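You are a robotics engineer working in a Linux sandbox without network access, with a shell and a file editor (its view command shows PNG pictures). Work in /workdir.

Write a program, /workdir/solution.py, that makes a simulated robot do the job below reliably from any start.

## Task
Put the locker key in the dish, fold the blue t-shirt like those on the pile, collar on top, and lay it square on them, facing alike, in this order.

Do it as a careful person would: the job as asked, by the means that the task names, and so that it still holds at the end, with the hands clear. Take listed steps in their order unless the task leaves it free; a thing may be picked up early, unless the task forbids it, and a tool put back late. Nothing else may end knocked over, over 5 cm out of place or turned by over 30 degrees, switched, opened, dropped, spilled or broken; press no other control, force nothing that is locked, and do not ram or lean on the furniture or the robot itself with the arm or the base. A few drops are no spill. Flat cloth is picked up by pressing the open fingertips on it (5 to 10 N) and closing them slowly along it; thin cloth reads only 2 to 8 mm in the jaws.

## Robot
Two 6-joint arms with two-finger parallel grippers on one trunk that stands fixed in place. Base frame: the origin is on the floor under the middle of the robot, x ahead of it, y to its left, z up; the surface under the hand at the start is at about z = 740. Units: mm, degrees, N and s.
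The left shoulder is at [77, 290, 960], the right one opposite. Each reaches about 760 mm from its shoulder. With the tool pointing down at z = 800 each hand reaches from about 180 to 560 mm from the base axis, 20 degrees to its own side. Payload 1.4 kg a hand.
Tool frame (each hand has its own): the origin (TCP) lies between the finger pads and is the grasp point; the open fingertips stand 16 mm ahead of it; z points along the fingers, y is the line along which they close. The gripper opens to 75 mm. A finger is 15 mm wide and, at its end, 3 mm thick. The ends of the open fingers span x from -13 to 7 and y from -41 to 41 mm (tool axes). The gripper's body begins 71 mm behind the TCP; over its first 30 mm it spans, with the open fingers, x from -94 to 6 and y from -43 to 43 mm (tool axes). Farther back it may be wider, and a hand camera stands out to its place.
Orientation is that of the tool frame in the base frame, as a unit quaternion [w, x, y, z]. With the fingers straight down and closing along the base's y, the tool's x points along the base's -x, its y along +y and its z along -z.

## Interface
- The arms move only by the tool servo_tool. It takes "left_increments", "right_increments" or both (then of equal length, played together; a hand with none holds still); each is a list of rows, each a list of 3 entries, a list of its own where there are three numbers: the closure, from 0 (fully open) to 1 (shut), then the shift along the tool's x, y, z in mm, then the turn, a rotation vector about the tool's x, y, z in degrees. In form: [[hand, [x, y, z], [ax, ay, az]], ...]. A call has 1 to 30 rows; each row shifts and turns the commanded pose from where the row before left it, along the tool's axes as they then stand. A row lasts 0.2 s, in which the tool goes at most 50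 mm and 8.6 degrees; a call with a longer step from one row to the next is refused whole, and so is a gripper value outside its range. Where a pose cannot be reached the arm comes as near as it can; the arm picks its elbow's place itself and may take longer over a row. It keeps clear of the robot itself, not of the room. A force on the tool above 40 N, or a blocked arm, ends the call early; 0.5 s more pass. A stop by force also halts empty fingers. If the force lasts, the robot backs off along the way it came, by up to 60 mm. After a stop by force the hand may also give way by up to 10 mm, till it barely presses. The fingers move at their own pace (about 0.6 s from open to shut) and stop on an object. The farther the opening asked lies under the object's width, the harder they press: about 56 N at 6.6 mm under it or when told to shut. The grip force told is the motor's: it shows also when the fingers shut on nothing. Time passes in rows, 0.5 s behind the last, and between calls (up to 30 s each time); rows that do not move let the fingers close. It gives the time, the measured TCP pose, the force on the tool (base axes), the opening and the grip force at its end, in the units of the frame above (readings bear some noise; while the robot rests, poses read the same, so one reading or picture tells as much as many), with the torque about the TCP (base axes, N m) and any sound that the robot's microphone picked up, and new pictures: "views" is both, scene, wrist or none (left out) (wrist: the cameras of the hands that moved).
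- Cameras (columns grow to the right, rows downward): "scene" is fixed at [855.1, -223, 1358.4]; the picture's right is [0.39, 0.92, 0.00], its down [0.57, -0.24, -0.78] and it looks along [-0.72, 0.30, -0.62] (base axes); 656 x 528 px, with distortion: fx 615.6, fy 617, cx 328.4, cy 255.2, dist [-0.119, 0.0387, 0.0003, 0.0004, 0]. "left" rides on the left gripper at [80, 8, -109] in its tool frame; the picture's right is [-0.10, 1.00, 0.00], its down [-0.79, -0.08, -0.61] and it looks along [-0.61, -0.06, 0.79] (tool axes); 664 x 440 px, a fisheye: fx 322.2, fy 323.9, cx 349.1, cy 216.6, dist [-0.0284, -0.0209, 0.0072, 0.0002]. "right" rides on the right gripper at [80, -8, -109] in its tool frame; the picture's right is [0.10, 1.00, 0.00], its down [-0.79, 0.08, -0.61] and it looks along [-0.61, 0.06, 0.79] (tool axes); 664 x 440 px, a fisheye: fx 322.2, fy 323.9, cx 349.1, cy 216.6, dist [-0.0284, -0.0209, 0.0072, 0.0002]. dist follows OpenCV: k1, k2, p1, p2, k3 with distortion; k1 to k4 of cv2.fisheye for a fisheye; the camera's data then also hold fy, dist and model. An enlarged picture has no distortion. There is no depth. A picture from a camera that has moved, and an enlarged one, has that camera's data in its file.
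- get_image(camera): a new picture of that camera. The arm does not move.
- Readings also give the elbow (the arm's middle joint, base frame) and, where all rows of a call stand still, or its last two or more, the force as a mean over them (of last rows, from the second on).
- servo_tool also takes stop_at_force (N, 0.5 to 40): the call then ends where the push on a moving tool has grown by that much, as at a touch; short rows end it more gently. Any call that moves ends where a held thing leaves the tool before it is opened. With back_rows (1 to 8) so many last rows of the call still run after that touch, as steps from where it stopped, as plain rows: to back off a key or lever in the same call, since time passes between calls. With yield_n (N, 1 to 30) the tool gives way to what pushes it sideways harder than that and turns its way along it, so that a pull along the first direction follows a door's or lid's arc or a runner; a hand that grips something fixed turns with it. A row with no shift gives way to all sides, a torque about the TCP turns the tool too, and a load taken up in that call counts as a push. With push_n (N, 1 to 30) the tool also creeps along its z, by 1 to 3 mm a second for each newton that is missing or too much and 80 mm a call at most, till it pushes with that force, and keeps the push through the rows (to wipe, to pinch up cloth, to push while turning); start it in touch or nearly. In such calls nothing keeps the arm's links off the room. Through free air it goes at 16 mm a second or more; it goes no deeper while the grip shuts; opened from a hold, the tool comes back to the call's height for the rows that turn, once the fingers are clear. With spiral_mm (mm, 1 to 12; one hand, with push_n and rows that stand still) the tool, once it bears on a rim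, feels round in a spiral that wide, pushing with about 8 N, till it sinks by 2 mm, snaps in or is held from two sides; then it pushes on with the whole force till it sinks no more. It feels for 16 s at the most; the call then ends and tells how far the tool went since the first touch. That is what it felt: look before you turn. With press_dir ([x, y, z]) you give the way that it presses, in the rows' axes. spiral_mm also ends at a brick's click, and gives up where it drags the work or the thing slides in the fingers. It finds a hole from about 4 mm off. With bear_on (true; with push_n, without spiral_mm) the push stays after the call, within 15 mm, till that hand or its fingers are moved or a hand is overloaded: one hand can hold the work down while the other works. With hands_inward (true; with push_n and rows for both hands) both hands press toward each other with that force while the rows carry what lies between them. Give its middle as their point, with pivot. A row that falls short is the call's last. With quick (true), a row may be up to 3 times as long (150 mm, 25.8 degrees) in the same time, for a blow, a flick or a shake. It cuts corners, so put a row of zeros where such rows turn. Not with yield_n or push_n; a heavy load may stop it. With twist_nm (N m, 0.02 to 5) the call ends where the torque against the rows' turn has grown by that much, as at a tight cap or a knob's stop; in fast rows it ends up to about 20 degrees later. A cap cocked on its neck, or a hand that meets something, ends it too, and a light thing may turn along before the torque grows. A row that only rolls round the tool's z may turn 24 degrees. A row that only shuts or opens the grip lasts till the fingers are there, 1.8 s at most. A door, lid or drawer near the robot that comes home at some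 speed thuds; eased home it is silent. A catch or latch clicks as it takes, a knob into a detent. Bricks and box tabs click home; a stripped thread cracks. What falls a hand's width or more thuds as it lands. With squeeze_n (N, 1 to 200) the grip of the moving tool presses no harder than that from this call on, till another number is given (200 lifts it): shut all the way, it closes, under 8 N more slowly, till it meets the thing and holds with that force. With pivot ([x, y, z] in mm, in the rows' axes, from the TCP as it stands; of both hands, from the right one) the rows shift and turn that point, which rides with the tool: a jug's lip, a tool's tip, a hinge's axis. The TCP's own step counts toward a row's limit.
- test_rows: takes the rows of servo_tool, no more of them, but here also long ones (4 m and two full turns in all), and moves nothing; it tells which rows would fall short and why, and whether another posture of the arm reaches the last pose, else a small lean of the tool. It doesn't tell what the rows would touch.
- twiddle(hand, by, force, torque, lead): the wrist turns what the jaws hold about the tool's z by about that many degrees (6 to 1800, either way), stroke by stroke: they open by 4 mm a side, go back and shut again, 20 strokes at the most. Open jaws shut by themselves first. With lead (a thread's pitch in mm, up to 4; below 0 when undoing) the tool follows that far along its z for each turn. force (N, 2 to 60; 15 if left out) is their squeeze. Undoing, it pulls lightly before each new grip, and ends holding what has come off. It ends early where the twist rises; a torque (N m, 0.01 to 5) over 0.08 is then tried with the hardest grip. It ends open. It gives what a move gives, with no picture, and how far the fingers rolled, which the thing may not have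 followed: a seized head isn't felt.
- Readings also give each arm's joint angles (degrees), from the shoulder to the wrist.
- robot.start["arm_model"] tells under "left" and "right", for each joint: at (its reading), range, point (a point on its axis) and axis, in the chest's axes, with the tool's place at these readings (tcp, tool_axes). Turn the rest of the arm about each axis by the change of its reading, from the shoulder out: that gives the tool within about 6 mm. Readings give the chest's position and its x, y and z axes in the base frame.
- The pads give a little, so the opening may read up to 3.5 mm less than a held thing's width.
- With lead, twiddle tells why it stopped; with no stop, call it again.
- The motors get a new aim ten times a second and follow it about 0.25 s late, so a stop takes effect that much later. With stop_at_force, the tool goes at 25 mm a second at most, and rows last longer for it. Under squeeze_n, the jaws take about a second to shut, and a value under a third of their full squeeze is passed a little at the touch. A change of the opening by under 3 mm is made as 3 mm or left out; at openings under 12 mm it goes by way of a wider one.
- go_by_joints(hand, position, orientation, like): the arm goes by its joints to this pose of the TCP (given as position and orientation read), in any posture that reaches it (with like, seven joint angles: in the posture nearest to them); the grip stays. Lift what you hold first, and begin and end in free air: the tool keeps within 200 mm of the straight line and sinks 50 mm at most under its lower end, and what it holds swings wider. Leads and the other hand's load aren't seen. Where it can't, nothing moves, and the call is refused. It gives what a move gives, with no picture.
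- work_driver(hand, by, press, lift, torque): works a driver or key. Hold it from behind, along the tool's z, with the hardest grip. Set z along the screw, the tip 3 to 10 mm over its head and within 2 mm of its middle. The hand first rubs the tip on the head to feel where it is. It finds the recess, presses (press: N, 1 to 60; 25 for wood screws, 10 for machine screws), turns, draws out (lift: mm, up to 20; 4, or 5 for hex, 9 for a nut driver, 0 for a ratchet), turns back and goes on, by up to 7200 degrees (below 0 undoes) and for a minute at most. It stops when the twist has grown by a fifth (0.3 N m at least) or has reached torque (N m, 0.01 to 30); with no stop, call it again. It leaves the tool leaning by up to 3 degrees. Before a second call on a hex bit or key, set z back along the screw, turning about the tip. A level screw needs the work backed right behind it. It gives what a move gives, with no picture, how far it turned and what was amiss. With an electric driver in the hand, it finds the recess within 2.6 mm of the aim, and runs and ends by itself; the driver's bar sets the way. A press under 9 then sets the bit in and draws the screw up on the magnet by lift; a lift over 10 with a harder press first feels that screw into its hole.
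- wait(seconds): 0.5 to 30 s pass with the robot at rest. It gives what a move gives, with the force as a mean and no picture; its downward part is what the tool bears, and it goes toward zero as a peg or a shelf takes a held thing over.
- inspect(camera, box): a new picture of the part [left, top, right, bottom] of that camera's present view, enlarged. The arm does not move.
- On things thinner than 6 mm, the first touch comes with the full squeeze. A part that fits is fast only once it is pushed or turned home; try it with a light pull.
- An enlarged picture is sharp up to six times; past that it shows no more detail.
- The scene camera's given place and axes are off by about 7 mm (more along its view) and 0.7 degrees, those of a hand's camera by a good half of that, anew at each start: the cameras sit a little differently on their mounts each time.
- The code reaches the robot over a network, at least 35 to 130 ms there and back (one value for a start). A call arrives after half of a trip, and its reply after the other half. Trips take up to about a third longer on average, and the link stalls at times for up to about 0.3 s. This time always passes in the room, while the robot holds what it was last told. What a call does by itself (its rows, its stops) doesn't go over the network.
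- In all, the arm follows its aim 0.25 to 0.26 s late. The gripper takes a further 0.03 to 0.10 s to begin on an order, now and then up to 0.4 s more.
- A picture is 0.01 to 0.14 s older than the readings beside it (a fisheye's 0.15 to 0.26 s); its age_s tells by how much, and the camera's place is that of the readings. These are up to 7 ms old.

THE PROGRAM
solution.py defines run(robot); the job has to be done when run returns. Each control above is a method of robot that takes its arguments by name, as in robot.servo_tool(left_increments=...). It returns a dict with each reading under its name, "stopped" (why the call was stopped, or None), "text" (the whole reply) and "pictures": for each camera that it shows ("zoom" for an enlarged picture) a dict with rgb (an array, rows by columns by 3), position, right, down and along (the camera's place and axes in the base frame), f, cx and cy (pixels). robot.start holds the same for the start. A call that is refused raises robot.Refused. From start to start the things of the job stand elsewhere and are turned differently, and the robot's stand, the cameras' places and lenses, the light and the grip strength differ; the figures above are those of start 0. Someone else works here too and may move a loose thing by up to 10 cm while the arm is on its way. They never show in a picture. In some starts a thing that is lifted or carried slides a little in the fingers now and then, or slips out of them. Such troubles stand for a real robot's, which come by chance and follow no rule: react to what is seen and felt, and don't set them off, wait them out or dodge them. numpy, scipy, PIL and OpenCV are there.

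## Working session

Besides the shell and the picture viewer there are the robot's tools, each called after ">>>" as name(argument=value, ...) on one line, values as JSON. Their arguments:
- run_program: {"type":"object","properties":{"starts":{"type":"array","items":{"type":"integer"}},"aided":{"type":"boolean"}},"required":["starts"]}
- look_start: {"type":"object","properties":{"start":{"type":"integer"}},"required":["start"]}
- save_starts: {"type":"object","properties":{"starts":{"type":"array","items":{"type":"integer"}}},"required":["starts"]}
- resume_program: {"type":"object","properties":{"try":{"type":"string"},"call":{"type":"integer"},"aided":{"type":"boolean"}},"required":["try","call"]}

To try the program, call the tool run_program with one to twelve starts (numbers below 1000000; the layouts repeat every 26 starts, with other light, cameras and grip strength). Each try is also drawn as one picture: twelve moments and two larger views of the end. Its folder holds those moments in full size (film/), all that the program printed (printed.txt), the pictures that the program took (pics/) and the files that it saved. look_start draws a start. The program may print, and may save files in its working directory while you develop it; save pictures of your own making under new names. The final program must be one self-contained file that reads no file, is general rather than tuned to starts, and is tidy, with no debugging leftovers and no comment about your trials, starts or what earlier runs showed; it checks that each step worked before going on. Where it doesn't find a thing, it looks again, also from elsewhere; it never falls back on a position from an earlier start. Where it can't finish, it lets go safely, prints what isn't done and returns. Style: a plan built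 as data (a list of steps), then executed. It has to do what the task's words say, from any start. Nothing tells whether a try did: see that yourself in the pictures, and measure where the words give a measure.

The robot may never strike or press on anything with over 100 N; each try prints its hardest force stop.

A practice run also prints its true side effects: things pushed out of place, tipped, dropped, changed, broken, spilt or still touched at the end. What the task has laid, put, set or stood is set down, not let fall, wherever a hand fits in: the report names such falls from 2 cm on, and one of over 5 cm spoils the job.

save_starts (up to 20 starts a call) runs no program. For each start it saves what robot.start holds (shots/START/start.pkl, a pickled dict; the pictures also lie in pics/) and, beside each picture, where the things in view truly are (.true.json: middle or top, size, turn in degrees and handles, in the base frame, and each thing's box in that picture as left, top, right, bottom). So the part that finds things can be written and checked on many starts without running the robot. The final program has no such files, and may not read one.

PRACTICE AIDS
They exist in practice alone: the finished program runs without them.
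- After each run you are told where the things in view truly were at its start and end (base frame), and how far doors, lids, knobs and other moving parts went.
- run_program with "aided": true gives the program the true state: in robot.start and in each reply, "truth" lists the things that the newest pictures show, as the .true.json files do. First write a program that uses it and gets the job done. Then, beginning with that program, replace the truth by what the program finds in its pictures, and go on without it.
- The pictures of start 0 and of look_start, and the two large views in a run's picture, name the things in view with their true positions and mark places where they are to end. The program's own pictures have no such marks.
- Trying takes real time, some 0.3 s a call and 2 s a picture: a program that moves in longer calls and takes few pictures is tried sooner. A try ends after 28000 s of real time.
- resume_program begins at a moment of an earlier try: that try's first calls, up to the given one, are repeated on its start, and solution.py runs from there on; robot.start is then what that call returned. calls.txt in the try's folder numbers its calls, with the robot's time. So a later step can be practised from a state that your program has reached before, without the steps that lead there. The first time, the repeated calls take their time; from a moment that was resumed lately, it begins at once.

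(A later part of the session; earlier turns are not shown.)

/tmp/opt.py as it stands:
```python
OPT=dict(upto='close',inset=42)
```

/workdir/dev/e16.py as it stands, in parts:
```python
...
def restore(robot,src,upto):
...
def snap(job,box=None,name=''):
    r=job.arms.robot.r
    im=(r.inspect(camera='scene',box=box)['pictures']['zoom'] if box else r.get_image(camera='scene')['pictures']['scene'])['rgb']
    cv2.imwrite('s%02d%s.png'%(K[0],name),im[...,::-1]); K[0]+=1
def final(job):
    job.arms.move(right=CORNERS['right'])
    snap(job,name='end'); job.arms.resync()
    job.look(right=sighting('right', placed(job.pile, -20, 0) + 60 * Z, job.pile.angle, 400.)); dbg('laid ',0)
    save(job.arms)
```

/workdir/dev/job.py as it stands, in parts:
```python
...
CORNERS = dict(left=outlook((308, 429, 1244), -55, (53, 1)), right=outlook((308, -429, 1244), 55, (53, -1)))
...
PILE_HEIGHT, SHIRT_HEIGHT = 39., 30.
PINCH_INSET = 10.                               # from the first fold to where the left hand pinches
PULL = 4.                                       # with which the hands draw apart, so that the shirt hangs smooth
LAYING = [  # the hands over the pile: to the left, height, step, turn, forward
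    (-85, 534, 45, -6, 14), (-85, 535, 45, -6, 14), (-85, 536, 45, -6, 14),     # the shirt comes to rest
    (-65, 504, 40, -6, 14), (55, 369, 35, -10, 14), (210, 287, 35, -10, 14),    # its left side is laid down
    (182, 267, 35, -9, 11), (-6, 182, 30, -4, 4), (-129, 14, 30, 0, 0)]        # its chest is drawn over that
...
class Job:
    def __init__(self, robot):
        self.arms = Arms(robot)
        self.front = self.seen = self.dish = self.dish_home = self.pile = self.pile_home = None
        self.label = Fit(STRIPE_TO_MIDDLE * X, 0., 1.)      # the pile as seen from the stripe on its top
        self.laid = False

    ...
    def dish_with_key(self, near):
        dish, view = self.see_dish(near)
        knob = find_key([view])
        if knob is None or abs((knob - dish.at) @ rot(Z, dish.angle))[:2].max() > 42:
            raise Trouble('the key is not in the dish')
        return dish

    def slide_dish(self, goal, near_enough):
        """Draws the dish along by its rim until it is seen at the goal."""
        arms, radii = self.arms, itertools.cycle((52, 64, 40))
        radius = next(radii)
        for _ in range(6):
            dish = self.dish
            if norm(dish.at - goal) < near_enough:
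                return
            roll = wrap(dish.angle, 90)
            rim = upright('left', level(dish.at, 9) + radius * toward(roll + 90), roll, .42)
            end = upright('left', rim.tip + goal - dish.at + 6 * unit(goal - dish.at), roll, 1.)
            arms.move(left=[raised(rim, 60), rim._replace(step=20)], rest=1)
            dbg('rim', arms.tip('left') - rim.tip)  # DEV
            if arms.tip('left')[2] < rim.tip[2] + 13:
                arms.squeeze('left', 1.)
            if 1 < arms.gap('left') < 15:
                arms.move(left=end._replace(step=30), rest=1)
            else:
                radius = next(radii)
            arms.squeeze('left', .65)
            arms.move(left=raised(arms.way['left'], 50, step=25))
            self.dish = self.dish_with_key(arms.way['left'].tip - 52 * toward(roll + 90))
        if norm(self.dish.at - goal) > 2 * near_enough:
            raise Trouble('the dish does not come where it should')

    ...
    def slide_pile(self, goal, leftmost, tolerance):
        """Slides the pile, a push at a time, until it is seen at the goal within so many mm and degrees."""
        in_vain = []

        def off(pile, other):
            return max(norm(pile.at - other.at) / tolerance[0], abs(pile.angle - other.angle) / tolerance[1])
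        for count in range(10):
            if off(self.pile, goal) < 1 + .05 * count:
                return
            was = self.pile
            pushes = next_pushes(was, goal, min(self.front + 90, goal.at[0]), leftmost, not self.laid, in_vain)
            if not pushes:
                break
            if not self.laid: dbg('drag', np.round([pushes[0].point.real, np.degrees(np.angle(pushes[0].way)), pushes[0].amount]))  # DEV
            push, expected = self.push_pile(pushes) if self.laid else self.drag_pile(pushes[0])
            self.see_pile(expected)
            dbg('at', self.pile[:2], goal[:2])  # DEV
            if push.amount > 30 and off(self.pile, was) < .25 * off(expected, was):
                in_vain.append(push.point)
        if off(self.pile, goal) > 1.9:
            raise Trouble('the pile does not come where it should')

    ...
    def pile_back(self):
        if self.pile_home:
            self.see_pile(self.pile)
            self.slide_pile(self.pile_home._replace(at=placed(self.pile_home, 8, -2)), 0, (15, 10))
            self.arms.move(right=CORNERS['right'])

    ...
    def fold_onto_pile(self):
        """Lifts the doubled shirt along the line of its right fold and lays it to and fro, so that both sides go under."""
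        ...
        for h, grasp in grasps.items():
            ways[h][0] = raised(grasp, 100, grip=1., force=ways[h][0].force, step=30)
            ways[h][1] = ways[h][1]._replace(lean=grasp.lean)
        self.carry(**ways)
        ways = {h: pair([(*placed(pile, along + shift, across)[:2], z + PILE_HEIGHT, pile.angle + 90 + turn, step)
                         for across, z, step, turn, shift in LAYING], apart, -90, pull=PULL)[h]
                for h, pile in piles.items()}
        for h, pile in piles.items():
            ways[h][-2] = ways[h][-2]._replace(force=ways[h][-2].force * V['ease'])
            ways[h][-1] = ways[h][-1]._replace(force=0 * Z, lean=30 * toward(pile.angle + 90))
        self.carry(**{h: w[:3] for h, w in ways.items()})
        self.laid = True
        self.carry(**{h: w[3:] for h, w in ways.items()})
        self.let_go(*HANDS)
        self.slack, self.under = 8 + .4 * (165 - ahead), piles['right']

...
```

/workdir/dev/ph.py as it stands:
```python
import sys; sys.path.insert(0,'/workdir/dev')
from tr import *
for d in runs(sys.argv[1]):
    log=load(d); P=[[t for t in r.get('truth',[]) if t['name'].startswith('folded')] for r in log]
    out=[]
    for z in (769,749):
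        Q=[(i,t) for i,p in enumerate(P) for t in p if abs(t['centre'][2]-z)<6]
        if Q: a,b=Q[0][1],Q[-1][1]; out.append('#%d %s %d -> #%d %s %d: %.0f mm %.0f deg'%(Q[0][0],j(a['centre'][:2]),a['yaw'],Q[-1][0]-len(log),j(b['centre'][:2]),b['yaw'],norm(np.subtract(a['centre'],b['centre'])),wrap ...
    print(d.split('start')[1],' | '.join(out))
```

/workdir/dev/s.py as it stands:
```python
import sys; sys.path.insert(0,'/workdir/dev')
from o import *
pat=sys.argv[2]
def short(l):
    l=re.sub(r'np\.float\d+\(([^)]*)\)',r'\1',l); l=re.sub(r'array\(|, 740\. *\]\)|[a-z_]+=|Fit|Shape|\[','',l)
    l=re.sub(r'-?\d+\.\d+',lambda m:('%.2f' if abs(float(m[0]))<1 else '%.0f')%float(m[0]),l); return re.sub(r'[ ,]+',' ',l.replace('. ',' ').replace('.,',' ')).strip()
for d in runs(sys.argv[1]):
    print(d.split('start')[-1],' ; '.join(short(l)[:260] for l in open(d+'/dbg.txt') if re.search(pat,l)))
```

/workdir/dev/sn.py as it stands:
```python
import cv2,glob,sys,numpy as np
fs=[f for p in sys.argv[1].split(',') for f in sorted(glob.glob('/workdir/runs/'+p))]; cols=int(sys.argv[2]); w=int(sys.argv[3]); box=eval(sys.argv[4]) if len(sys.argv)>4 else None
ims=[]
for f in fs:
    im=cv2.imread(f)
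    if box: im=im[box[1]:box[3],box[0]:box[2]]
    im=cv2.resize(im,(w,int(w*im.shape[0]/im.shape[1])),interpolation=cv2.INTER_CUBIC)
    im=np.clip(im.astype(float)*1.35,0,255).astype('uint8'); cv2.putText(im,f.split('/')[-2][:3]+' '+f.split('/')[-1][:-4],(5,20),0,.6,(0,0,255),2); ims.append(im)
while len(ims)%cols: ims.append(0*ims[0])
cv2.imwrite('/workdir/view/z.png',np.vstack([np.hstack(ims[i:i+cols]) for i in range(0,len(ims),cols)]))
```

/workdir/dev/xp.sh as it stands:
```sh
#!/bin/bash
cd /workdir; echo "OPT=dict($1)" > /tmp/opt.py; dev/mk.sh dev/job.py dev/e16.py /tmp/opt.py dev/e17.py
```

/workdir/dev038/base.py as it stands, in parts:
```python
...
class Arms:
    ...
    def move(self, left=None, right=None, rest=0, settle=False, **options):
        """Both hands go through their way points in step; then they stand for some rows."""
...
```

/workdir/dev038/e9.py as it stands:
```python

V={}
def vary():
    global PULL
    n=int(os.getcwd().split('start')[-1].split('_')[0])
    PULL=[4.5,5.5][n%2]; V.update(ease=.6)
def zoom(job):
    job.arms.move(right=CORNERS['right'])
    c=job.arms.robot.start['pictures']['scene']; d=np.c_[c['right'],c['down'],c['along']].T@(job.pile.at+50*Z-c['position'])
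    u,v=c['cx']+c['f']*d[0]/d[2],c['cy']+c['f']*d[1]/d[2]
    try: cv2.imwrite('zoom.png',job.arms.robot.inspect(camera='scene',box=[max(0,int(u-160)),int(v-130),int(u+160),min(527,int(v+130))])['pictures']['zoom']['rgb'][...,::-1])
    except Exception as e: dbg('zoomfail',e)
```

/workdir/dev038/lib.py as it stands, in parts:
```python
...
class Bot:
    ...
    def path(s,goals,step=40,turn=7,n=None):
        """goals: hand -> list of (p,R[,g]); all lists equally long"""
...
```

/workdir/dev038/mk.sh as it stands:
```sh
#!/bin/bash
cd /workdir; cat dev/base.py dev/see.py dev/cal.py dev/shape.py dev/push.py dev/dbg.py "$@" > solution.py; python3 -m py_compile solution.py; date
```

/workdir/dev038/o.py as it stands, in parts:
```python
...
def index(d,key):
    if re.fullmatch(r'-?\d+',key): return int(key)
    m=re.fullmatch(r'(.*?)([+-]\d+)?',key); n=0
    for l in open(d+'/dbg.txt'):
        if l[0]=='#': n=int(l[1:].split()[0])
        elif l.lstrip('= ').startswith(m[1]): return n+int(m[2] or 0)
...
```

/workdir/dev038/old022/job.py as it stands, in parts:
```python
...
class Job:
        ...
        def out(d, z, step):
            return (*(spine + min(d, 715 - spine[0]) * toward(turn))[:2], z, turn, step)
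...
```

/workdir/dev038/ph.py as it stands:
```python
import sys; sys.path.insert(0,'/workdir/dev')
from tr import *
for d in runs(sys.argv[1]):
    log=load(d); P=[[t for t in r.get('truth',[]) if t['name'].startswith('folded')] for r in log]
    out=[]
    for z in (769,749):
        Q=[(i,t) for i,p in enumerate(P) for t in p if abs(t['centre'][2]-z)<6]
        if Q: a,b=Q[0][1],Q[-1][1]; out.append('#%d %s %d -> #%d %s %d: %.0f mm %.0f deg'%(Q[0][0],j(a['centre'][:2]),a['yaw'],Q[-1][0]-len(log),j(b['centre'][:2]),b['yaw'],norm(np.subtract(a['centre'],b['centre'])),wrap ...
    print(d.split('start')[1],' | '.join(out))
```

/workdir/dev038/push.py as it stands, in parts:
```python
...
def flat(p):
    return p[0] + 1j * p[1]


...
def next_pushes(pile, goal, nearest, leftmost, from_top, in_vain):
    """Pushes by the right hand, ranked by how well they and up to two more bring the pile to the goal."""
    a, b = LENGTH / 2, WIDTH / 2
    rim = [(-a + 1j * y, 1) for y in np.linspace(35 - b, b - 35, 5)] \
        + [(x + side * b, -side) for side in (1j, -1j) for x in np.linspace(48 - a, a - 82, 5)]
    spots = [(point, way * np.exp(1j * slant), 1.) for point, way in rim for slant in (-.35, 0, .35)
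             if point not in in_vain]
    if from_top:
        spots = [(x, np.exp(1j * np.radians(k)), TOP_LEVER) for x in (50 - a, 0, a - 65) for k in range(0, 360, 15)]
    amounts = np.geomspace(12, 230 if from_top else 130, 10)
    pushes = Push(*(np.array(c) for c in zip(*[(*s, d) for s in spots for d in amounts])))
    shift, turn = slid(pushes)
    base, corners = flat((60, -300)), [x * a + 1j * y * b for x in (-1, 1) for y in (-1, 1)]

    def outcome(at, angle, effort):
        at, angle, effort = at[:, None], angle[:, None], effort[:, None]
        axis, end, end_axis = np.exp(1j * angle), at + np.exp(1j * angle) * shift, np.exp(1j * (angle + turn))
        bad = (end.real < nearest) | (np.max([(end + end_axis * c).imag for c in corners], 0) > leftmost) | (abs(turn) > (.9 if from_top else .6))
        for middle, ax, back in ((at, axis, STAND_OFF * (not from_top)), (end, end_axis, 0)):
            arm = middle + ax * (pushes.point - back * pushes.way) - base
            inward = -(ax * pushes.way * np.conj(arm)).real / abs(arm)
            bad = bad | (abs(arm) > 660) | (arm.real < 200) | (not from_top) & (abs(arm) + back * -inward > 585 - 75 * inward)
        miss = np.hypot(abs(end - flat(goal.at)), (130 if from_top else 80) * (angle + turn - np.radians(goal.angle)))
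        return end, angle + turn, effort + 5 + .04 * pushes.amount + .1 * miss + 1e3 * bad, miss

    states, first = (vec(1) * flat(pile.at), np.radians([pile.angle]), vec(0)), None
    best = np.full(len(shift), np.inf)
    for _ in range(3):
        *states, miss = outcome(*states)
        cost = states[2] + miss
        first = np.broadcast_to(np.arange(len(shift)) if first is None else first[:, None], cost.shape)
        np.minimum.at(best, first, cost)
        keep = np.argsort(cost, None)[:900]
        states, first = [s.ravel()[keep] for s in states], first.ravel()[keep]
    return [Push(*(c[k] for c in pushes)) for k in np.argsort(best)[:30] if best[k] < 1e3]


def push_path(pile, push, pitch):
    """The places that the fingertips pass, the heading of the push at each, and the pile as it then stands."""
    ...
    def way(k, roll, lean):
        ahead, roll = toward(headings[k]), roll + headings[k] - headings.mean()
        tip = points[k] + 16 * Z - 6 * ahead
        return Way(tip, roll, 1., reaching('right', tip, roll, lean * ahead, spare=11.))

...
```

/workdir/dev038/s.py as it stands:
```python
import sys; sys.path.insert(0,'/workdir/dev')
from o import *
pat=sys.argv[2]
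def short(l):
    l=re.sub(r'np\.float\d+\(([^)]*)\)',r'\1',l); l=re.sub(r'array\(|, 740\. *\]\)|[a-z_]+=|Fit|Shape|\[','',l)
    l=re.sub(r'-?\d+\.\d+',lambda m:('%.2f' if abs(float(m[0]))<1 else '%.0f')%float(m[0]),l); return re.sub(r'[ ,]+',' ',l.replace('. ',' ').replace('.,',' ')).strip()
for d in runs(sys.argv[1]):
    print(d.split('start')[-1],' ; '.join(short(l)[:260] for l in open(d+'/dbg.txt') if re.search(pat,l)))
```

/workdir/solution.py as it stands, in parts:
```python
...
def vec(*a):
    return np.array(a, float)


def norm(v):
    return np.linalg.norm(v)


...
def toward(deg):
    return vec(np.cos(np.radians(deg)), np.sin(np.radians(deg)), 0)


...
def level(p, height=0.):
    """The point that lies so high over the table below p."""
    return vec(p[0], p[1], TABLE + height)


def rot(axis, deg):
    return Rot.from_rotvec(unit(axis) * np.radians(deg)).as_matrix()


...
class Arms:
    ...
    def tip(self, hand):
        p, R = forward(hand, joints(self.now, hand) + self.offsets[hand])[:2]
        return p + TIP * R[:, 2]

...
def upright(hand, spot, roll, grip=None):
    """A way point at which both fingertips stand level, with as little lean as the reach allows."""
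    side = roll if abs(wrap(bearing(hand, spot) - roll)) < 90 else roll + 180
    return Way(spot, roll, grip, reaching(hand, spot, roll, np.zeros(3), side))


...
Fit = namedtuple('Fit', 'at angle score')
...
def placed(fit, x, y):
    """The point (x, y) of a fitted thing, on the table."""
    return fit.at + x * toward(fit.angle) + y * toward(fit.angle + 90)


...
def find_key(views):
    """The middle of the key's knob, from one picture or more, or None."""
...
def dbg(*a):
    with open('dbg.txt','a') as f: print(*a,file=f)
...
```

```bash
cd /workdir && cp dev038/job.py dev/job.py && python3 - <<'E'
s=open('dev/job.py').read()
def rep(a,b):
    global s
    assert s.count(a)==1,(a,s.count(a)); s=s.replace(a,b)
rep("PINCH_INSET = 10. ","PINCH_INSET = 42. ")
rep("PULL = 4.  ","PULL = 4.5 ")
rep("ways[h][-2].force * V['ease']",".6 * ways[h][-2].force")
rep("self.front = self.seen = self.dish = self.dish_home","self.front = self.seen = self.knob = self.dish = self.dish_home")
rep("""        knob = find_key([view])
        if knob is None or abs((knob - dish.at) @ rot(Z, dish.angle))[:2].max() > 42:""","""        self.knob = find_key([view])
        if self.knob is None or abs((self.knob - dish.at) @ rot(Z, dish.angle))[:2].max() > 42:""")
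rep('"""Draws the dish along by its rim until it is seen at the goal."""','"""Draws the dish along by its rim, away from the key\'s knob, until it is seen at the goal."""')
rep("""            rim = upright('left', level(dish.at, 9) + radius * toward(roll + 90), roll, .42)""","""            side = toward(roll + 90) * (-1 if (self.knob - dish.at) @ toward(roll + 90) > 11 else 1)
            rim = upright('left', level(dish.at, 10) + radius * side, roll, .42)""")
rep("rim.tip[2] + 13","rim.tip[2] + 12")
rep("arms.way['left'].tip - 52 * toward(roll + 90))","arms.way['left'].tip - 52 * side)")
rep("< 1 + .05 * count:","< 1 + .08 * count:")
rep("if off(self.pile, goal) > 1.9:","if off(self.pile, goal) > 2.2:")
rep("placed(self.pile_home, 8, -2)), 0, (15, 10))","placed(self.pile_home, 0, 3)), 0, (15, 10))")
open('dev/job.py','w').write(s)
s=open('dev/push.py').read()
rep("for slant in (-.35, 0, .35)","for slant in (-.24, 0, .24)")
rep('''    """Pushes by the right hand, ranked by how well they and up to two more bring the pile to the goal."""''','''    """Worthwhile pushes by the right hand, ranked by how well they and up to two more bring the pile to the goal."""''')
rep("""    def outcome(at, angle, effort):""","""    def missed_by(at, angle):     # no push on its side brings the pile back from too far ahead
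        return np.hypot(abs(at - flat(goal.at)), (130 if from_top else 80) * (angle - np.radians(goal.angle))) \\
            + (not from_top) * np.maximum(at.real - goal.at[0], 0)

    def outcome(at, angle, effort):""")
rep("""        miss = np.hypot(abs(end - flat(goal.at)), (130 if from_top else 80) * (angle + turn - np.radians(goal.angle)))
""","""        miss = missed_by(end, angle + turn)
""")
rep("""    best = np.full(len(shift), np.inf)
""","""    best, idle = np.full(len(shift), np.inf), missed_by(*states[:2])[0]
""")
rep("if best[k] < 1e3]","if best[k] < idle]")
open('dev/push.py','w').write(s)
s=open('dev/e9.py').read()
rep("    PULL=[4.5,5.5][n%2]; V.update(ease=.6)\n","")
s=s[:s.index("    c=job.arms.robot.start")]+"""    im=job.arms.robot.get_image(camera='scene')['pictures']['scene']['rgb'].astype(int); job.arms.robot.start
    m=((im[...,2]>im[...,0]+18)&(im[...,2]>im[...,1]+12)).astype('uint8'); m=cv2.morphologyEx(m,cv2.MORPH_OPEN,np.ones((9,9)))
    n,_,st,ce=cv2.connectedComponentsWithStats(m); k=1+np.argmax(st[1:,4]); x,y,w,h=st[k,:4]; u,v=x+w/2,y+h/2; r=max(w/2,h/2*1.23)+14
    try: cv2.imwrite('zoom.png',job.arms.robot.inspect(camera='scene',box=[max(0,int(u-r)),max(0,int(v-r/1.23)),min(655,int(u+r)),min(527,int(v+r/1.23))])['pictures']['zoom']['rgb'][...,::-1])
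    except Exception as e: dbg('zoomfail',e)
"""
s=s.replace("def zoom(job):","def zoom(job):\n  with contextlib.suppress(ValueError):")
open('dev/e9.py','w').write(s)
E
cat > /tmp/simp.py <<'E'
import sys; sys.path.insert(0,'/workdir')
from solution import *
rng=np.random.default_rng(0); out=[]
for gx,gy,ga in [(556,-585,-8),(488,-553,6),(495,-542,-11),(475,-369,2),(566,-418,10),(488,-429,17),(548,-534,6),(472,-413,-5)]*2:
    goal=Fit(vec(gx,gy,740),ga,1); pile=Fit(vec(502+rng.normal()*8,-350+rng.normal()*8,740),-62+rng.normal()*3,1)
    for count in range(10):
        if max(norm(pile.at-goal.at)/15,abs(pile.angle-ga)/10)<1+.08*count: break
        ps=next_pushes(pile,goal,min(330,gx),0,False,[])
        if not ps: break
        p=ps[0]; ex={True:0}.get(p.point.real<-170,-6 if p.point.imag>0 else 3)
        pile=push_path(pile,p._replace(amount=max(1,p.amount+ex+rng.normal()*8)),22)[2][-1]
        pile=pile._replace(at=pile.at+vec(*rng.normal(size=2)*4,0),angle=pile.angle+rng.normal()*2)
    out.append((count,*(pile.at-goal.at)[:2].round(),round(pile.angle-ga)))
print(np.array(out).T.astype(int))
E
dev/mk.sh dev/job.py dev/e9.py && python3 /tmp/simp.py && python3 dev/fake.py none "0,290,(560,-440,5)" | tail -3
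```

```text
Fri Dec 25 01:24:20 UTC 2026
[[  3   4   3   4   3   3   4   3   3   5   3   3   5   3   5   3]
 [-10  -5   4  -3   4  -2   2  -7  -2 -10  -7  -9  -4  -6 -15  -7]
 [  8  17  13  10   0   0   1   9   8  12  13  -8 -11   9  10   8]
 [ -9  -5  -1   1   2  -1   1  -5  -3   2  -6   2   2 -11  -6 -10]]Traceback (most recent call last):
  File "/workdir/dev/fake.py", line 49, in <module>
    for i,a in enumerate(sys.argv[2:]): dry(*eval(a),None,sys.argv[1] if i==0 else '')
                                        ~~~^^^^^^^^^^^^^^^^^^^^^^^^^^^^^^^^^^^^^^^^^^^
  File "/workdir/dev/fake.py", line 42, in dry
    g['run'](f); print('==',n,xe,pile,f.s['t'],f.n); seen=0
    ~~~~~~~~^^^
  File "<string>", line 1305, in run
  File "<string>", line 1289, in attempt
  File "<string>", line 999, in dish_aside
  File "<string>", line 979, in slide_dish
TypeError: unsupported operand type(s) for -: 'NoneType' and 'float'
```

```bash
cd /workdir && grep -n "dish" dev/fake.py | cut -c1-220
```

```text
40:    def dwk(s,near): f.gap=3; return s.see_dish(near)[0]
41:    g['Job'].dish_with_key=dwk; g['zoom']=lambda j:0
```

```bash
cd /workdir && sed -i '40s/f.gap=3;/f.gap=3; s.knob=near;/' dev/fake.py && python3 dev/fake.py none "0,290,(560,-440,5)" | tail -3 | cut -c1-200
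```

```text
== pile_back push [-176. -101.    0.   77.] 3.171674154011252 69.92358494111193 [  9.4 -17.7   0. ]
== pile_back push [-128.  136. -104.   45.] 1.483004246619366 62.42036564798384 [-1.7 -5.   0. ]
== pile_back push [-176. -101.   14.   27.] 3.281341418327719 -140.9750157295078 [19.7  3.7  0. ]
```

>>> run_program(starts=[1249,1257,1260,1270,1258,1262,1263,1268,1252,1251,1274,1276], aided=true)

```text
start 1249: the program ran to its end; ended at 353 s after 131 calls; force stops 0; side effects: none; picture: runs/047_start1249/film.png
truly, at the start (base frame, mm): locker key middle [396.0, -120.0, 748.0], turned 91.0 degrees; dish top [476.0, 432.0, 744.0], turned -119.0 degrees; blue t-shirt middle [567.0, 16.0, 755.0], its own corners (two of the hem, then the upper outer ends) [[748.0, 304.0, 742.0], [387.0, 276.0, 742.0], [472.0, 12.0, 741.0], [661.0, 31.0, 741.0]], the middle of its top edge [553.0, -71.0, 772.0], 39% lying open; dish middle [476.0, 432.0, 752.0], turned -119.0 degrees; folded blue t-shirt middle [557.0, -435.0, 769.0], turned -92.0 degrees; folded blue t-shirt middle [574.0, -445.0, 749.0], turned -94.0 degrees
truly, at the end (base frame, mm): locker key middle [468.0, 427.0, 752.0], turned 180.0 degrees; dish top [470.0, 436.0, 744.0], turned -120.0 degrees; blue t-shirt middle [535.0, -451.0, 791.0], its own corners (two of the hem, then the upper outer ends) [[647.0, -476.0, 782.0], [613.0, -569.0, 802.0], [567.0, -452.0, 798.0], [616.0, -510.0, 784.0]], the middle of its top edge [723.0, -472.0, 781.0], 30% lying open
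Done.

start 1257: the program ran to its end; ended at 415 s after 160 calls; force stops 0; side effects: none; picture: runs/047_start1257/film.png
truly, at the start (base frame, mm): locker key middle [435.0, -188.0, 748.0], turned 86.0 degrees; dish top [456.0, 374.0, 744.0], turned -128.0 degrees; blue t-shirt middle [567.0, 16.0, 755.0], its own corners (two of the hem, then the upper outer ends) [[748.0, 304.0, 742.0], [387.0, 276.0, 742.0], [472.0, 12.0, 741.0], [661.0, 31.0, 741.0]], the middle of its top edge [553.0, -71.0, 772.0], 39% lying open; dish middle [456.0, 374.0, 752.0], turned -128.0 degrees; folded blue t-shirt middle [566.0, -418.0, 769.0], turned -80.0 degrees; folded blue t-shirt middle [582.0, -414.0, 749.0], turned -83.0 degrees
truly, at the end (base frame, mm): locker key middle [445.0, 368.0, 752.0], turned 157.0 degrees; dish top [447.0, 375.0, 744.0], turned -126.0 degrees; blue t-shirt middle [527.0, -437.0, 790.0], its own corners (two of the hem, then the upper outer ends) [[643.0, -403.0, 781.0], [679.0, -522.0, 785.0], [550.0, -422.0, 787.0], [611.0, -459.0, 780.0]], the middle of its top edge [715.0, -416.0, 781.0], 31% lying open
Could not make sure that it lies square: a part of the shirt sticks out.
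Done.

start 1260: the program ran to its end; ended at 698 s after 304 calls; force stops 1, the hardest at 40 N; side effects: none; picture: runs/047_start1260/film.png
truly, at the start (base frame, mm): locker key middle [392.0, -179.0, 748.0], turned 34.0 degrees; dish top [454.0, 433.0, 744.0], turned -121.0 degrees; blue t-shirt middle [517.0, 16.0, 755.0], its own corners (two of the hem, then the upper outer ends) [[698.0, 304.0, 742.0], [337.0, 276.0, 742.0], [422.0, 12.0, 741.0], [611.0, 31.0, 741.0]], the middle of its top edge [503.0, -71.0, 772.0], 39% lying open; folded blue t-shirt middle [514.0, -426.0, 769.0], turned -82.0 degrees; folded blue t-shirt middle [530.0, -423.0, 749.0], turned -84.0 degrees; dish middle [454.0, 433.0, 752.0], turned -121.0 degrees
truly, at the end (base frame, mm): locker key middle [439.0, 434.0, 752.0], turned 58.0 degrees; dish top [449.0, 431.0, 744.0], turned -122.0 degrees; blue t-shirt middle [513.0, -440.0, 792.0], its own corners (two of the hem, then the upper outer ends) [[651.0, -377.0, 781.0], [661.0, -502.0, 781.0], [558.0, -387.0, 790.0], [559.0, -463.0, 780.0]], the middle of its top edge [692.0, -433.0, 781.0], 27% lying open
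Could not put the pile back: the pile does not come where it should.
Done.

start 1270: the program ran to its end; ended at 402 s after 149 calls; force stops 0; side effects: none; picture: runs/047_start1270/film.png
truly, at the start (base frame, mm): locker key middle [291.0, -192.0, 748.0], turned 66.0 degrees; dish top [380.0, 447.0, 744.0], turned -77.0 degrees; blue t-shirt middle [467.0, 16.0, 755.0], its own corners (two of the hem, then the upper outer ends) [[648.0, 304.0, 742.0], [287.0, 276.0, 742.0], [372.0, 12.0, 741.0], [561.0, 31.0, 741.0]], the middle of its top edge [453.0, -71.0, 772.0], 39% lying open; dish middle [380.0, 447.0, 752.0], turned -77.0 degrees
truly, at the end (base frame, mm): locker key middle [378.0, 454.0, 752.0], turned 162.0 degrees; dish top [379.0, 453.0, 744.0], turned -78.0 degrees; blue t-shirt middle [452.0, -390.0, 794.0], its own corners (two of the hem, then the upper outer ends) [[578.0, -419.0, 789.0], [586.0, -498.0, 781.0], [510.0, -373.0, 796.0], [471.0, -425.0, 786.0]], the middle of its top edge [617.0, -442.0, 784.0], 28% lying open
Done.

start 1258: the program ran to its end; ended at 396 s after 153 calls; force stops 0; side effects: none; picture: runs/047_start1258/film.png
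truly, at the start (base frame, mm): locker key middle [404.0, -329.0, 748.0], turned 101.0 degrees; dish top [443.0, 231.0, 744.0], turned -91.0 degrees; blue t-shirt middle [517.0, -134.0, 755.0], its own corners (two of the hem, then the upper outer ends) [[698.0, 154.0, 742.0], [337.0, 126.0, 742.0], [422.0, -138.0, 741.0], [611.0, -119.0, 741.0]], the middle of its top edge [503.0, -221.0, 772.0], 39% lying open; dish middle [443.0, 231.0, 752.0], turned -91.0 degrees
truly, at the end (base frame, mm): locker key middle [458.0, 253.0, 752.0], turned -102.0 degrees; dish top [443.0, 239.0, 744.0], turned -90.0 degrees; blue t-shirt middle [557.0, -581.0, 791.0], its own corners (two of the hem, then the upper outer ends) [[716.0, -567.0, 781.0], [683.0, -673.0, 781.0], [611.0, -550.0, 790.0], [589.0, -601.0, 783.0]], the middle of its top edge [728.0, -611.0, 781.0], 28% lying open
Done.

start 1262: the program ran to its end; ended at 381 s after 143 calls; force stops 0; side effects: none; picture: runs/047_start1262/film.png
truly, at the start (base frame, mm): locker key middle [284.0, -292.0, 748.0], turned 101.0 degrees; dish top [279.0, 343.0, 744.0], turned -88.0 degrees; blue t-shirt middle [417.0, -84.0, 755.0], its own corners (two of the hem, then the upper outer ends) [[598.0, 204.0, 742.0], [237.0, 176.0, 742.0], [322.0, -88.0, 741.0], [511.0, -69.0, 741.0]], the middle of its top edge [403.0, -171.0, 772.0], 39% lying open; dish middle [279.0, 343.0, 752.0], turned -88.0 degrees
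truly, at the end (base frame, mm): locker key middle [275.0, 352.0, 752.0], turned -173.0 degrees; dish top [279.0, 350.0, 744.0], turned -87.0 degrees; blue t-shirt middle [487.0, -537.0, 792.0], its own corners (two of the hem, then the upper outer ends) [[656.0, -522.0, 781.0], [613.0, -619.0, 781.0], [528.0, -506.0, 785.0], [523.0, -570.0, 788.0]], the middle of its top edge [653.0, -564.0, 786.0], 27% lying open
Done.

start 1263: the program ran to its end; ended at 419 s after 165 calls; force stops 0; side effects: none; picture: runs/047_start1263/film.png
truly, at the start (base frame, mm): locker key middle [269.0, -183.0, 748.0], turned 41.0 degrees; dish top [319.0, 377.0, 744.0], turned -122.0 degrees; blue t-shirt middle [417.0, 16.0, 755.0], its own corners (two of the hem, then the upper outer ends) [[598.0, 304.0, 742.0], [237.0, 276.0, 742.0], [322.0, 12.0, 741.0], [511.0, 31.0, 741.0]], the middle of its top edge [403.0, -71.0, 772.0], 39% lying open; dish middle [319.0, 377.0, 752.0], turned -122.0 degrees
truly, at the end (base frame, mm): locker key middle [307.0, 376.0, 752.0], turned 150.0 degrees; dish top [317.0, 380.0, 744.0], turned -121.0 degrees; blue t-shirt middle [484.0, -429.0, 792.0], its own corners (two of the hem, then the upper outer ends) [[602.0, -417.0, 781.0], [607.0, -498.0, 781.0], [525.0, -407.0, 796.0], [568.0, -448.0, 787.0]], the middle of its top edge [667.0, -416.0, 781.0], 30% lying open
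Done.

start 1268: the program ran to its end; ended at 361 s after 133 calls; force stops 0; side effects: none; picture: runs/047_start1268/film.png
truly, at the start (base frame, mm): locker key middle [343.0, -171.0, 748.0], turned 64.0 degrees; dish top [427.0, 377.0, 744.0], turned -120.0 degrees; blue t-shirt middle [517.0, 16.0, 755.0], its own corners (two of the hem, then the upper outer ends) [[698.0, 304.0, 742.0], [337.0, 276.0, 742.0], [422.0, 12.0, 741.0], [611.0, 31.0, 741.0]], the middle of its top edge [503.0, -71.0, 772.0], 39% lying open; dish middle [427.0, 377.0, 752.0], turned -120.0 degrees
truly, at the end (base frame, mm): locker key middle [425.0, 392.0, 752.0], turned 148.0 degrees; dish top [427.0, 387.0, 744.0], turned -118.0 degrees; blue t-shirt middle [567.0, -420.0, 792.0], its own corners (two of the hem, then the upper outer ends) [[751.0, -389.0, 780.0], [694.0, -489.0, 781.0], [586.0, -404.0, 785.0], [608.0, -449.0, 780.0]], the middle of its top edge [737.0, -423.0, 784.0], 28% lying open
Done.

start 1252: the program ran to its end; ended at 402 s after 151 calls; force stops 0; side effects: none; picture: runs/047_start1252/film.png
truly, at the start (base frame, mm): locker key middle [389.0, -299.0, 748.0], turned 89.0 degrees; dish top [459.0, 266.0, 744.0], turned -112.0 degrees; blue t-shirt middle [517.0, -84.0, 755.0], its own corners (two of the hem, then the upper outer ends) [[698.0, 204.0, 742.0], [337.0, 176.0, 742.0], [422.0, -88.0, 741.0], [611.0, -69.0, 741.0]], the middle of its top edge [503.0, -171.0, 772.0], 39% lying open; dish middle [459.0, 266.0, 752.0], turned -112.0 degrees
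truly, at the end (base frame, mm): locker key middle [466.0, 276.0, 752.0], turned 141.0 degrees; dish top [465.0, 272.0, 744.0], turned -110.0 degrees; blue t-shirt middle [557.0, -537.0, 793.0], its own corners (two of the hem, then the upper outer ends) [[720.0, -507.0, 781.0], [681.0, -616.0, 781.0], [602.0, -502.0, 799.0], [662.0, -553.0, 781.0]], the middle of its top edge [723.0, -521.0, 782.0], 27% lying open
Done.

start 1251: the program ran to its end; ended at 380 s after 142 calls; force stops 0; side effects: none; picture: runs/047_start1251/film.png
truly, at the start (base frame, mm): locker key middle [339.0, -194.0, 748.0], turned 101.0 degrees; dish top [479.0, 390.0, 744.0], turned -88.0 degrees; blue t-shirt middle [467.0, 16.0, 755.0], its own corners (two of the hem, then the upper outer ends) [[648.0, 304.0, 742.0], [287.0, 276.0, 742.0], [372.0, 12.0, 741.0], [561.0, 31.0, 741.0]], the middle of its top edge [453.0, -71.0, 772.0], 39% lying open; dish middle [479.0, 390.0, 752.0], turned -88.0 degrees
truly, at the end (base frame, mm): locker key middle [473.0, 377.0, 752.0], turned 177.0 degrees; dish top [478.0, 390.0, 744.0], turned -87.0 degrees; blue t-shirt middle [539.0, -456.0, 792.0], its own corners (two of the hem, then the upper outer ends) [[651.0, -438.0, 788.0], [669.0, -535.0, 794.0], [581.0, -436.0, 789.0], [646.0, -489.0, 788.0]], the middle of its top edge [728.0, -425.0, 781.0], 29% lying open
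Done.

start 1274: the program ran to its end; ended at 409 s after 149 calls; force stops 0; side effects: none; picture: runs/047_start1274/film.png
truly, at the start (base frame, mm): locker key middle [303.0, -184.0, 748.0], turned 86.0 degrees; dish top [340.0, 257.0, 744.0], turned -86.0 degrees; blue t-shirt middle [467.0, -84.0, 755.0], its own corners (two of the hem, then the upper outer ends) [[648.0, 204.0, 742.0], [287.0, 176.0, 742.0], [372.0, -88.0, 741.0], [561.0, -69.0, 741.0]], the middle of its top edge [453.0, -171.0, 772.0], 39% lying open; dish middle [340.0, 257.0, 752.0], turned -86.0 degrees
truly, at the end (base frame, mm): locker key middle [328.0, 262.0, 752.0], turned 152.0 degrees; dish top [340.0, 262.0, 744.0], turned -87.0 degrees; blue t-shirt middle [469.0, -593.0, 791.0], its own corners (two of the hem, then the upper outer ends) [[625.0, -600.0, 781.0], [582.0, -700.0, 780.0], [507.0, -574.0, 789.0], [526.0, -640.0, 786.0]], the middle of its top edge [634.0, -635.0, 781.0], 28% lying open
Could not put the pile back: the pile does not come where it should.
Could not put the pile back: the pile does not come where it should.
Not done: put the pile back.

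start 1276: the program ran to its end; ended at 389 s after 145 calls; force stops 0; side effects: none; picture: runs/047_start1276/film.png
truly, at the start (base frame, mm): locker key middle [317.0, -45.0, 748.0], turned 85.0 degrees; dish top [401.0, 455.0, 744.0], turned -107.0 degrees; blue t-shirt middle [467.0, 66.0, 755.0], its own corners (two of the hem, then the upper outer ends) [[648.0, 354.0, 742.0], [287.0, 326.0, 742.0], [372.0, 62.0, 741.0], [561.0, 81.0, 741.0]], the middle of its top edge [453.0, -21.0, 772.0], 39% lying open; dish middle [401.0, 455.0, 752.0], turned -107.0 degrees
truly, at the end (base frame, mm): locker key middle [401.0, 463.0, 752.0], turned 168.0 degrees; dish top [400.0, 462.0, 744.0], turned -108.0 degrees; blue t-shirt middle [469.0, -362.0, 791.0], its own corners (two of the hem, then the upper outer ends) [[607.0, -310.0, 781.0], [571.0, -475.0, 785.0], [535.0, -353.0, 785.0], [523.0, -384.0, 780.0]], the middle of its top edge [635.0, -383.0, 781.0], 30% lying open
Done.
```

```bash
cd /workdir && python3 dev/s.py 047 'TROUBLE|STOP' | cut -c1-160 | grep -vE '^[0-9]+ $'; python3 dev/tr.py 047 f | grep -v laid0; python3 dev/ph.py 047 | sed -E 's/#[^:]*://g'; cat > dev/zz.py <<'E'
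import cv2,glob,sys,numpy as np
ims=[]; W=int(sys.argv[2]) if len(sys.argv)>2 else 420
for d in sorted(glob.glob('/workdir/runs/%s_*'%sys.argv[1])):
    im=cv2.imread(d+'/zoom.png')
    if im is None: continue
    im=cv2.resize(im,(W,int(W/1.23)),interpolation=cv2.INTER_AREA)
    im=np.clip(im.astype(float)*1.4,0,255).astype('uint8')
    cv2.putText(im,d[-4:],(5,25),0,.8,(0,0,255),2); ims.append(im)
while len(ims)%4: ims.append(0*ims[0])
cv2.imwrite('/workdir/view/z.png',np.vstack([np.hstack(ims[i:i+4]) for i in range(0,len(ims),4)]))
E
python3 dev/zz.py 047
```

```text
1257 TROUBLE a part of the shirt sticks out
1260 STOP the arm stopped: stopped in row 3 (right hand): the force on the tool passed its limit at 40 N (the readings are from after the stop); the commanded p
1274 TROUBLE the pile does not come where it should ; TROUBLE the pile does not come where it should
1249 laid -153,115 -164,-162 144,-148 173,139 | neck 177,-6,41 | top 49 hem 104,84
1251 laid -175,113 -178,-141 158,-133 175,128 | neck 171,-9,41 | top 44 hem 102,104
1252 laid -135,107 -158,-122 149,-146 160,147 | neck 173,6,42 | top 48 hem 171,126
1257 laid -176,123 -175,-162 145,-152 156,140 | neck 167,-20,41 | top 44 hem 99,117
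1258 laid -174,128 -181,-134 131,-150 158,127 | neck 155,-10,41 | top 39 hem 139,118
1260 laid -132,141 -175,-121 151,-133 143,153 | neck 168,-14,41 | top 57 hem 136,125
1262 laid -130,140 -177,-124 135,-143 159,132 | neck 154,0,46 | top 57 hem 151,122
1263 laid -170,120 -173,-154 136,-154 160,120 | neck 162,-13,41 | top 52 hem 97,95
1268 laid -135,142 -160,-115 143,-151 182,123 | neck 168,-12,44 | top 44 hem 184,121
1270 laid -167,131 -179,-136 123,-151 143,119 | neck 143,-6,44 | top 55 hem 98,126
1274 laid -163,129 -170,-130 133,-145 152,139 | neck 153,-10,41 | top 52 hem 138,115
1276 laid -155,148 -177,-134 145,-141 153,151 | neck 148,-14,41 | top 46 hem 121,92
1249  13 mm -7 deg |  18 mm -12 deg
1251  8 mm -5 deg |  7 mm -9 deg
1252  4 mm -4 deg |  15 mm -11 deg
1257  24 mm -3 deg |  30 mm -6 deg
1258  16 mm -1 deg |  36 mm -5 deg
1260  12 mm -2 deg |  14 mm -5 deg
1262  4 mm 2 deg |  16 mm -2 deg
1263  20 mm -12 deg |  27 mm -14 deg
1268  16 mm -9 deg |  12 mm -15 deg
1270  17 mm -11 deg |  32 mm -13 deg
1274  35 mm -18 deg |  23 mm -18 deg
1276  13 mm -6 deg |  17 mm -9 deg
```

View /workdir/view/z.png

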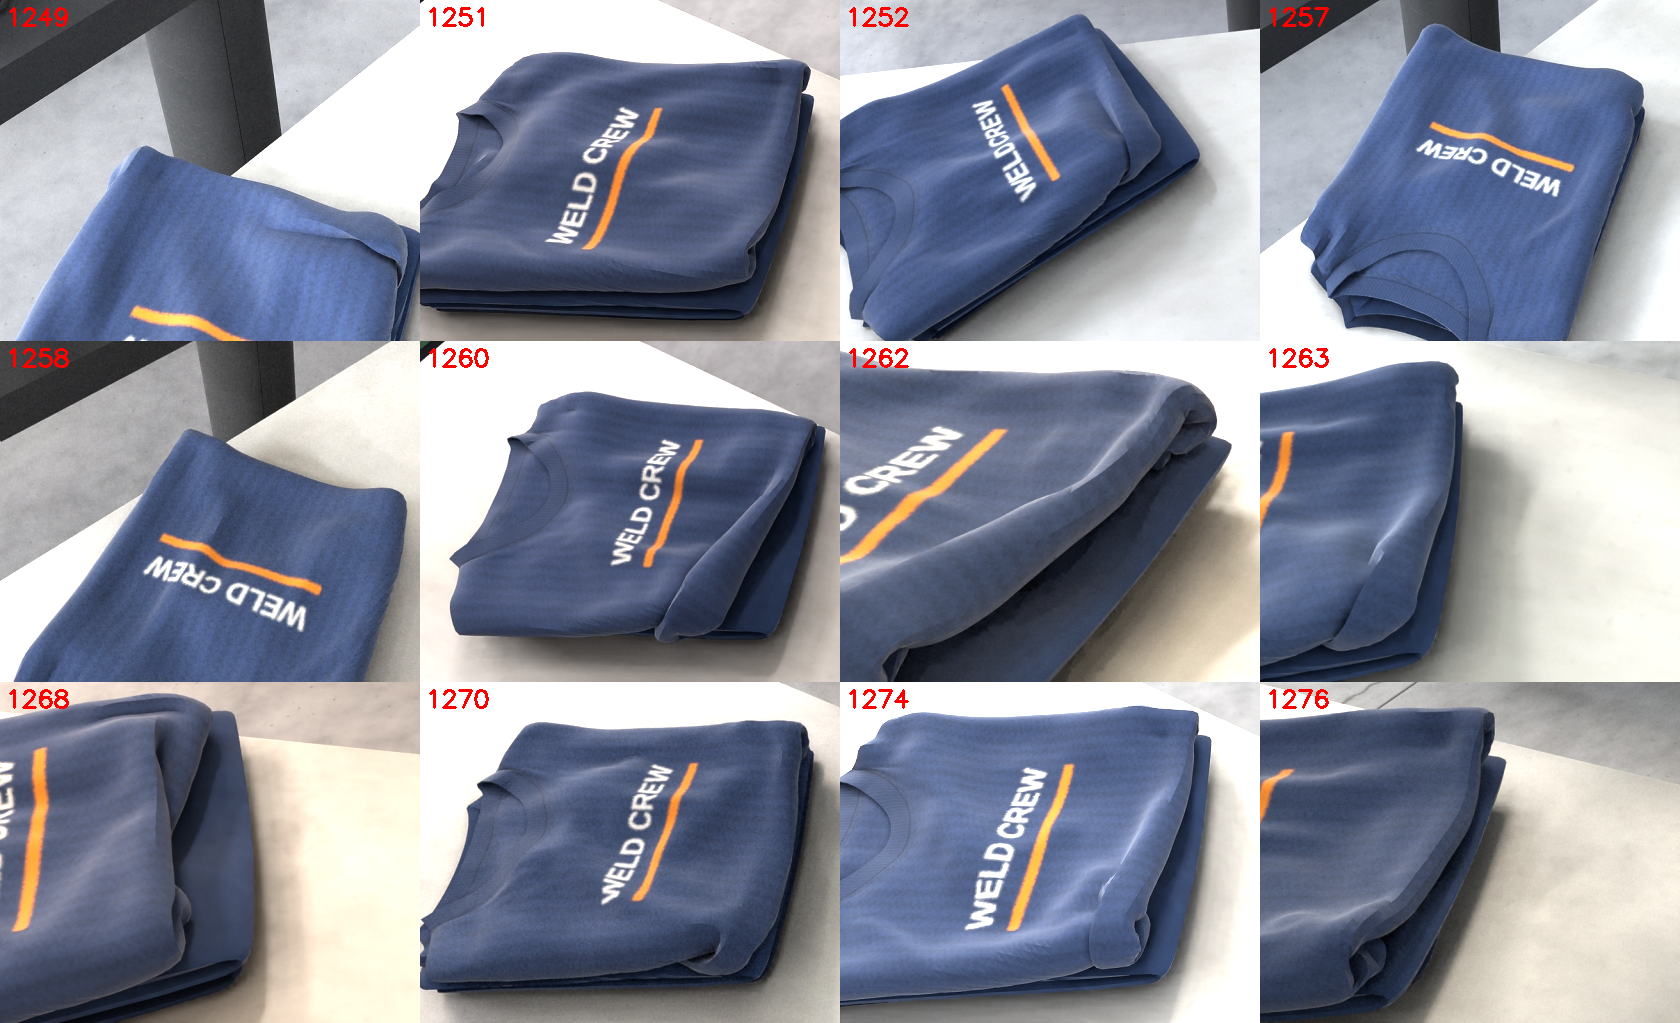

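```bash
cd /workdir && cat > dev/e17.py <<'E'
def run(robot):
    global PULL,LAYING,PINCH_INSET
    V.update(OPT)
    job=restore(robot,V.get('src','038_start1260'),V.get('upto','close'))
    PINCH_INSET=V.get('inset',10); PULL=V.get('pull',4.5); LAYING=V.get('lay',LAYING)
    carry=job.carry; n=[0]
    def staged(**ways):
        n[0]+=1
        if n[0]==3:
            for i in range(V.get('stages',0)):
                carry(**{h:w[:1] for h,w in ways.items()}); snap(job); ways={h:w[1:] for h,w in ways.items()}
        carry(**ways)
        if n[0]==1: dbg('leans',[round(norm(w.lean)) for w in job.arms.way.values()])
        if n[0]==2: snap(job); dbg('leans',[round(norm(w.lean)) for w in job.arms.way.values()])
    job.carry=staged
    job.fold_onto_pile(); job.arms.move(left=CORNERS['left']); final(job)
E
python3 dev/pl.py 047 | cut -c1-130; dev/xp.sh "stages=5,lay=[(-85,534,45,-6,-40),(-85,535,45,-6,-40),(-85,536,45,-6,-40),(-65,504,40,-6,-40),(-20,415,35,-8,-40),(15,365,25,-9,22),(100,330,35,-10,14),(210,287,35,-10,14),(182,267,35,-9,11),(-6,182,30,-4,4),(-129,14,30,0,0)]"
```

```text
1249 RL -155,114 A 36,-171,11 B 282,-154,10 len 246 read+12 cmd+39 dz 10 gaps [8.0, 8.5] [4.8, 8.0] ch -7,36,-7,36 cr -5 neck 353,
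1251 RL -181,110 A 40,-164,11 B 282,-154,10 len 242 read+13 cmd+33 dz 12 gaps [5.3, 4.9] [4.9, 4.6] ch -7,25,-7,28 cr -7 neck 355,
1252 RL -132,111 A 35,-162,15 B 282,-141,8 len 248 read+7 cmd+21 dz 19 gaps [8.1, 7.8] [4.2, 7.3] ch -6,25,-6,28 cr -8 neck 332,-2
1257 RL -176,123 A 48,-164,6 B 317,-157,13 len 269 read+-0 cmd+41 dz -8 gaps [5.8, 5.6] [5.4, 5.2] ch -8,36,-8,40 cr -5 neck 352,-
1258 RL -175,127 A 44,-136,9 B 298,-127,11 len 254 read+3 cmd+30 dz 0 gaps [8.5, 5.0] [4.5, 4.8] ch -3,25,-3,34 cr -6 neck 330,12 
1260 RL -132,141 A 34,-140,12 B 283,-127,11 len 250 read+-3 cmd+21 dz 3 gaps [5.8, 8.3] [5.4, 5.3] ch -4,25,-4,34 cr -5 neck 342,-
1262 RL -131,140 A 34,-147,10 B 291,-134,12 len 257 read+-9 cmd+24 dz 2 gaps [6.3, 5.0] [5.0, 4.6] ch -5,25,-5,34 cr -7 neck 329,1
1263 RL -170,120 A 36,-155,10 B 285,-154,11 len 249 read+15 cmd+35 dz 8 gaps [8.0, 6.1] [4.6, 4.6] ch -6,25,-6,34 cr -3 neck 349,-
1268 RL -138,142 A 61,-148,10 B 308,-138,10 len 247 read+-12 cmd+24 dz -4 gaps [3.4, 6.2] [3.4, 4.7] ch -6,25,-6,36 cr -5 neck 344
1270 RL -167,130 A 39,-144,12 B 295,-113,12 len 257 read+3 cmd+29 dz -1 gaps [5.3, 6.2] [5.0, 3.1] ch 0,36,0,38 cr -5 neck 322,9 h
1274 RL -163,129 A 42,-147,11 B 295,-132,12 len 253 read+-12 cmd+22 dz -7 gaps [5.2, 8.5] [5.2, 5.2] ch -5,25,-5,36 cr -5 neck 327
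1276 RL -155,150 A 49,-144,12 B 284,-132,7 len 236 read+-7 cmd+23 dz 1 gaps [6.0, 8.4] [5.6, 5.3] ch -6,25,-6,30 cr -7 neck 352,6 
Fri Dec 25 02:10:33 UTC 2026
```

>>> resume_program(try="038_start1260", call=67, aided=true)

```text
start 1260: the program ran to its end; ended at 257 s after 22 calls; force stops 0; side effects: crew pile was pushed out of place; picture: runs/048_start1260/film.png
truly, at the start (base frame, mm): locker key middle [392.0, -179.0, 748.0], turned 34.0 degrees; dish top [454.0, 433.0, 744.0], turned -121.0 degrees; blue t-shirt middle [517.0, 16.0, 755.0], its own corners (two of the hem, then the upper outer ends) [[698.0, 304.0, 742.0], [337.0, 276.0, 742.0], [422.0, 12.0, 741.0], [611.0, 31.0, 741.0]], the middle of its top edge [503.0, -71.0, 772.0], 39% lying open; folded blue t-shirt middle [514.0, -426.0, 769.0], turned -82.0 degrees; folded blue t-shirt middle [530.0, -423.0, 749.0], turned -84.0 degrees; dish middle [454.0, 433.0, 752.0], turned -121.0 degrees
truly, at the end (base frame, mm): locker key middle [454.0, 495.0, 752.0], turned 157.0 degrees; dish top [453.0, 490.0, 744.0], turned -122.0 degrees; blue t-shirt middle [492.0, -341.0, 791.0], its own corners (two of the hem, then the upper outer ends) [[575.0, -467.0, 781.0], [467.0, -495.0, 780.0], [548.0, -385.0, 783.0], [476.0, -327.0, 780.0]], the middle of its top edge [566.0, -501.0, 784.0], 29% lying open; folded blue t-shirt middle [500.0, -358.0, 769.0], turned -154.0 degrees; folded blue t-shirt middle [491.0, -373.0, 749.0], turned -156.0 degrees
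```

```bash
cd /workdir; for t in 048; do python3 dev/tr.py $t f; grep -hE '^(choice|gaps|UNREACH|leans)' runs/$t*/dbg.txt; done; python3 dev/sn.py '048*/s0[0234]*.png,048*/s06*.png' 5 360 '(0,0,260,320)'
```

```text
1260 laid -168,153 -166,-130 136,-142 151,122 | neck 157,-3,44 | top 41 hem 131,109
choice [(-2, 14), (-2, 32)]
gaps [4.1, 7.7]
leans [64, 70]
leans [90, 70]
```

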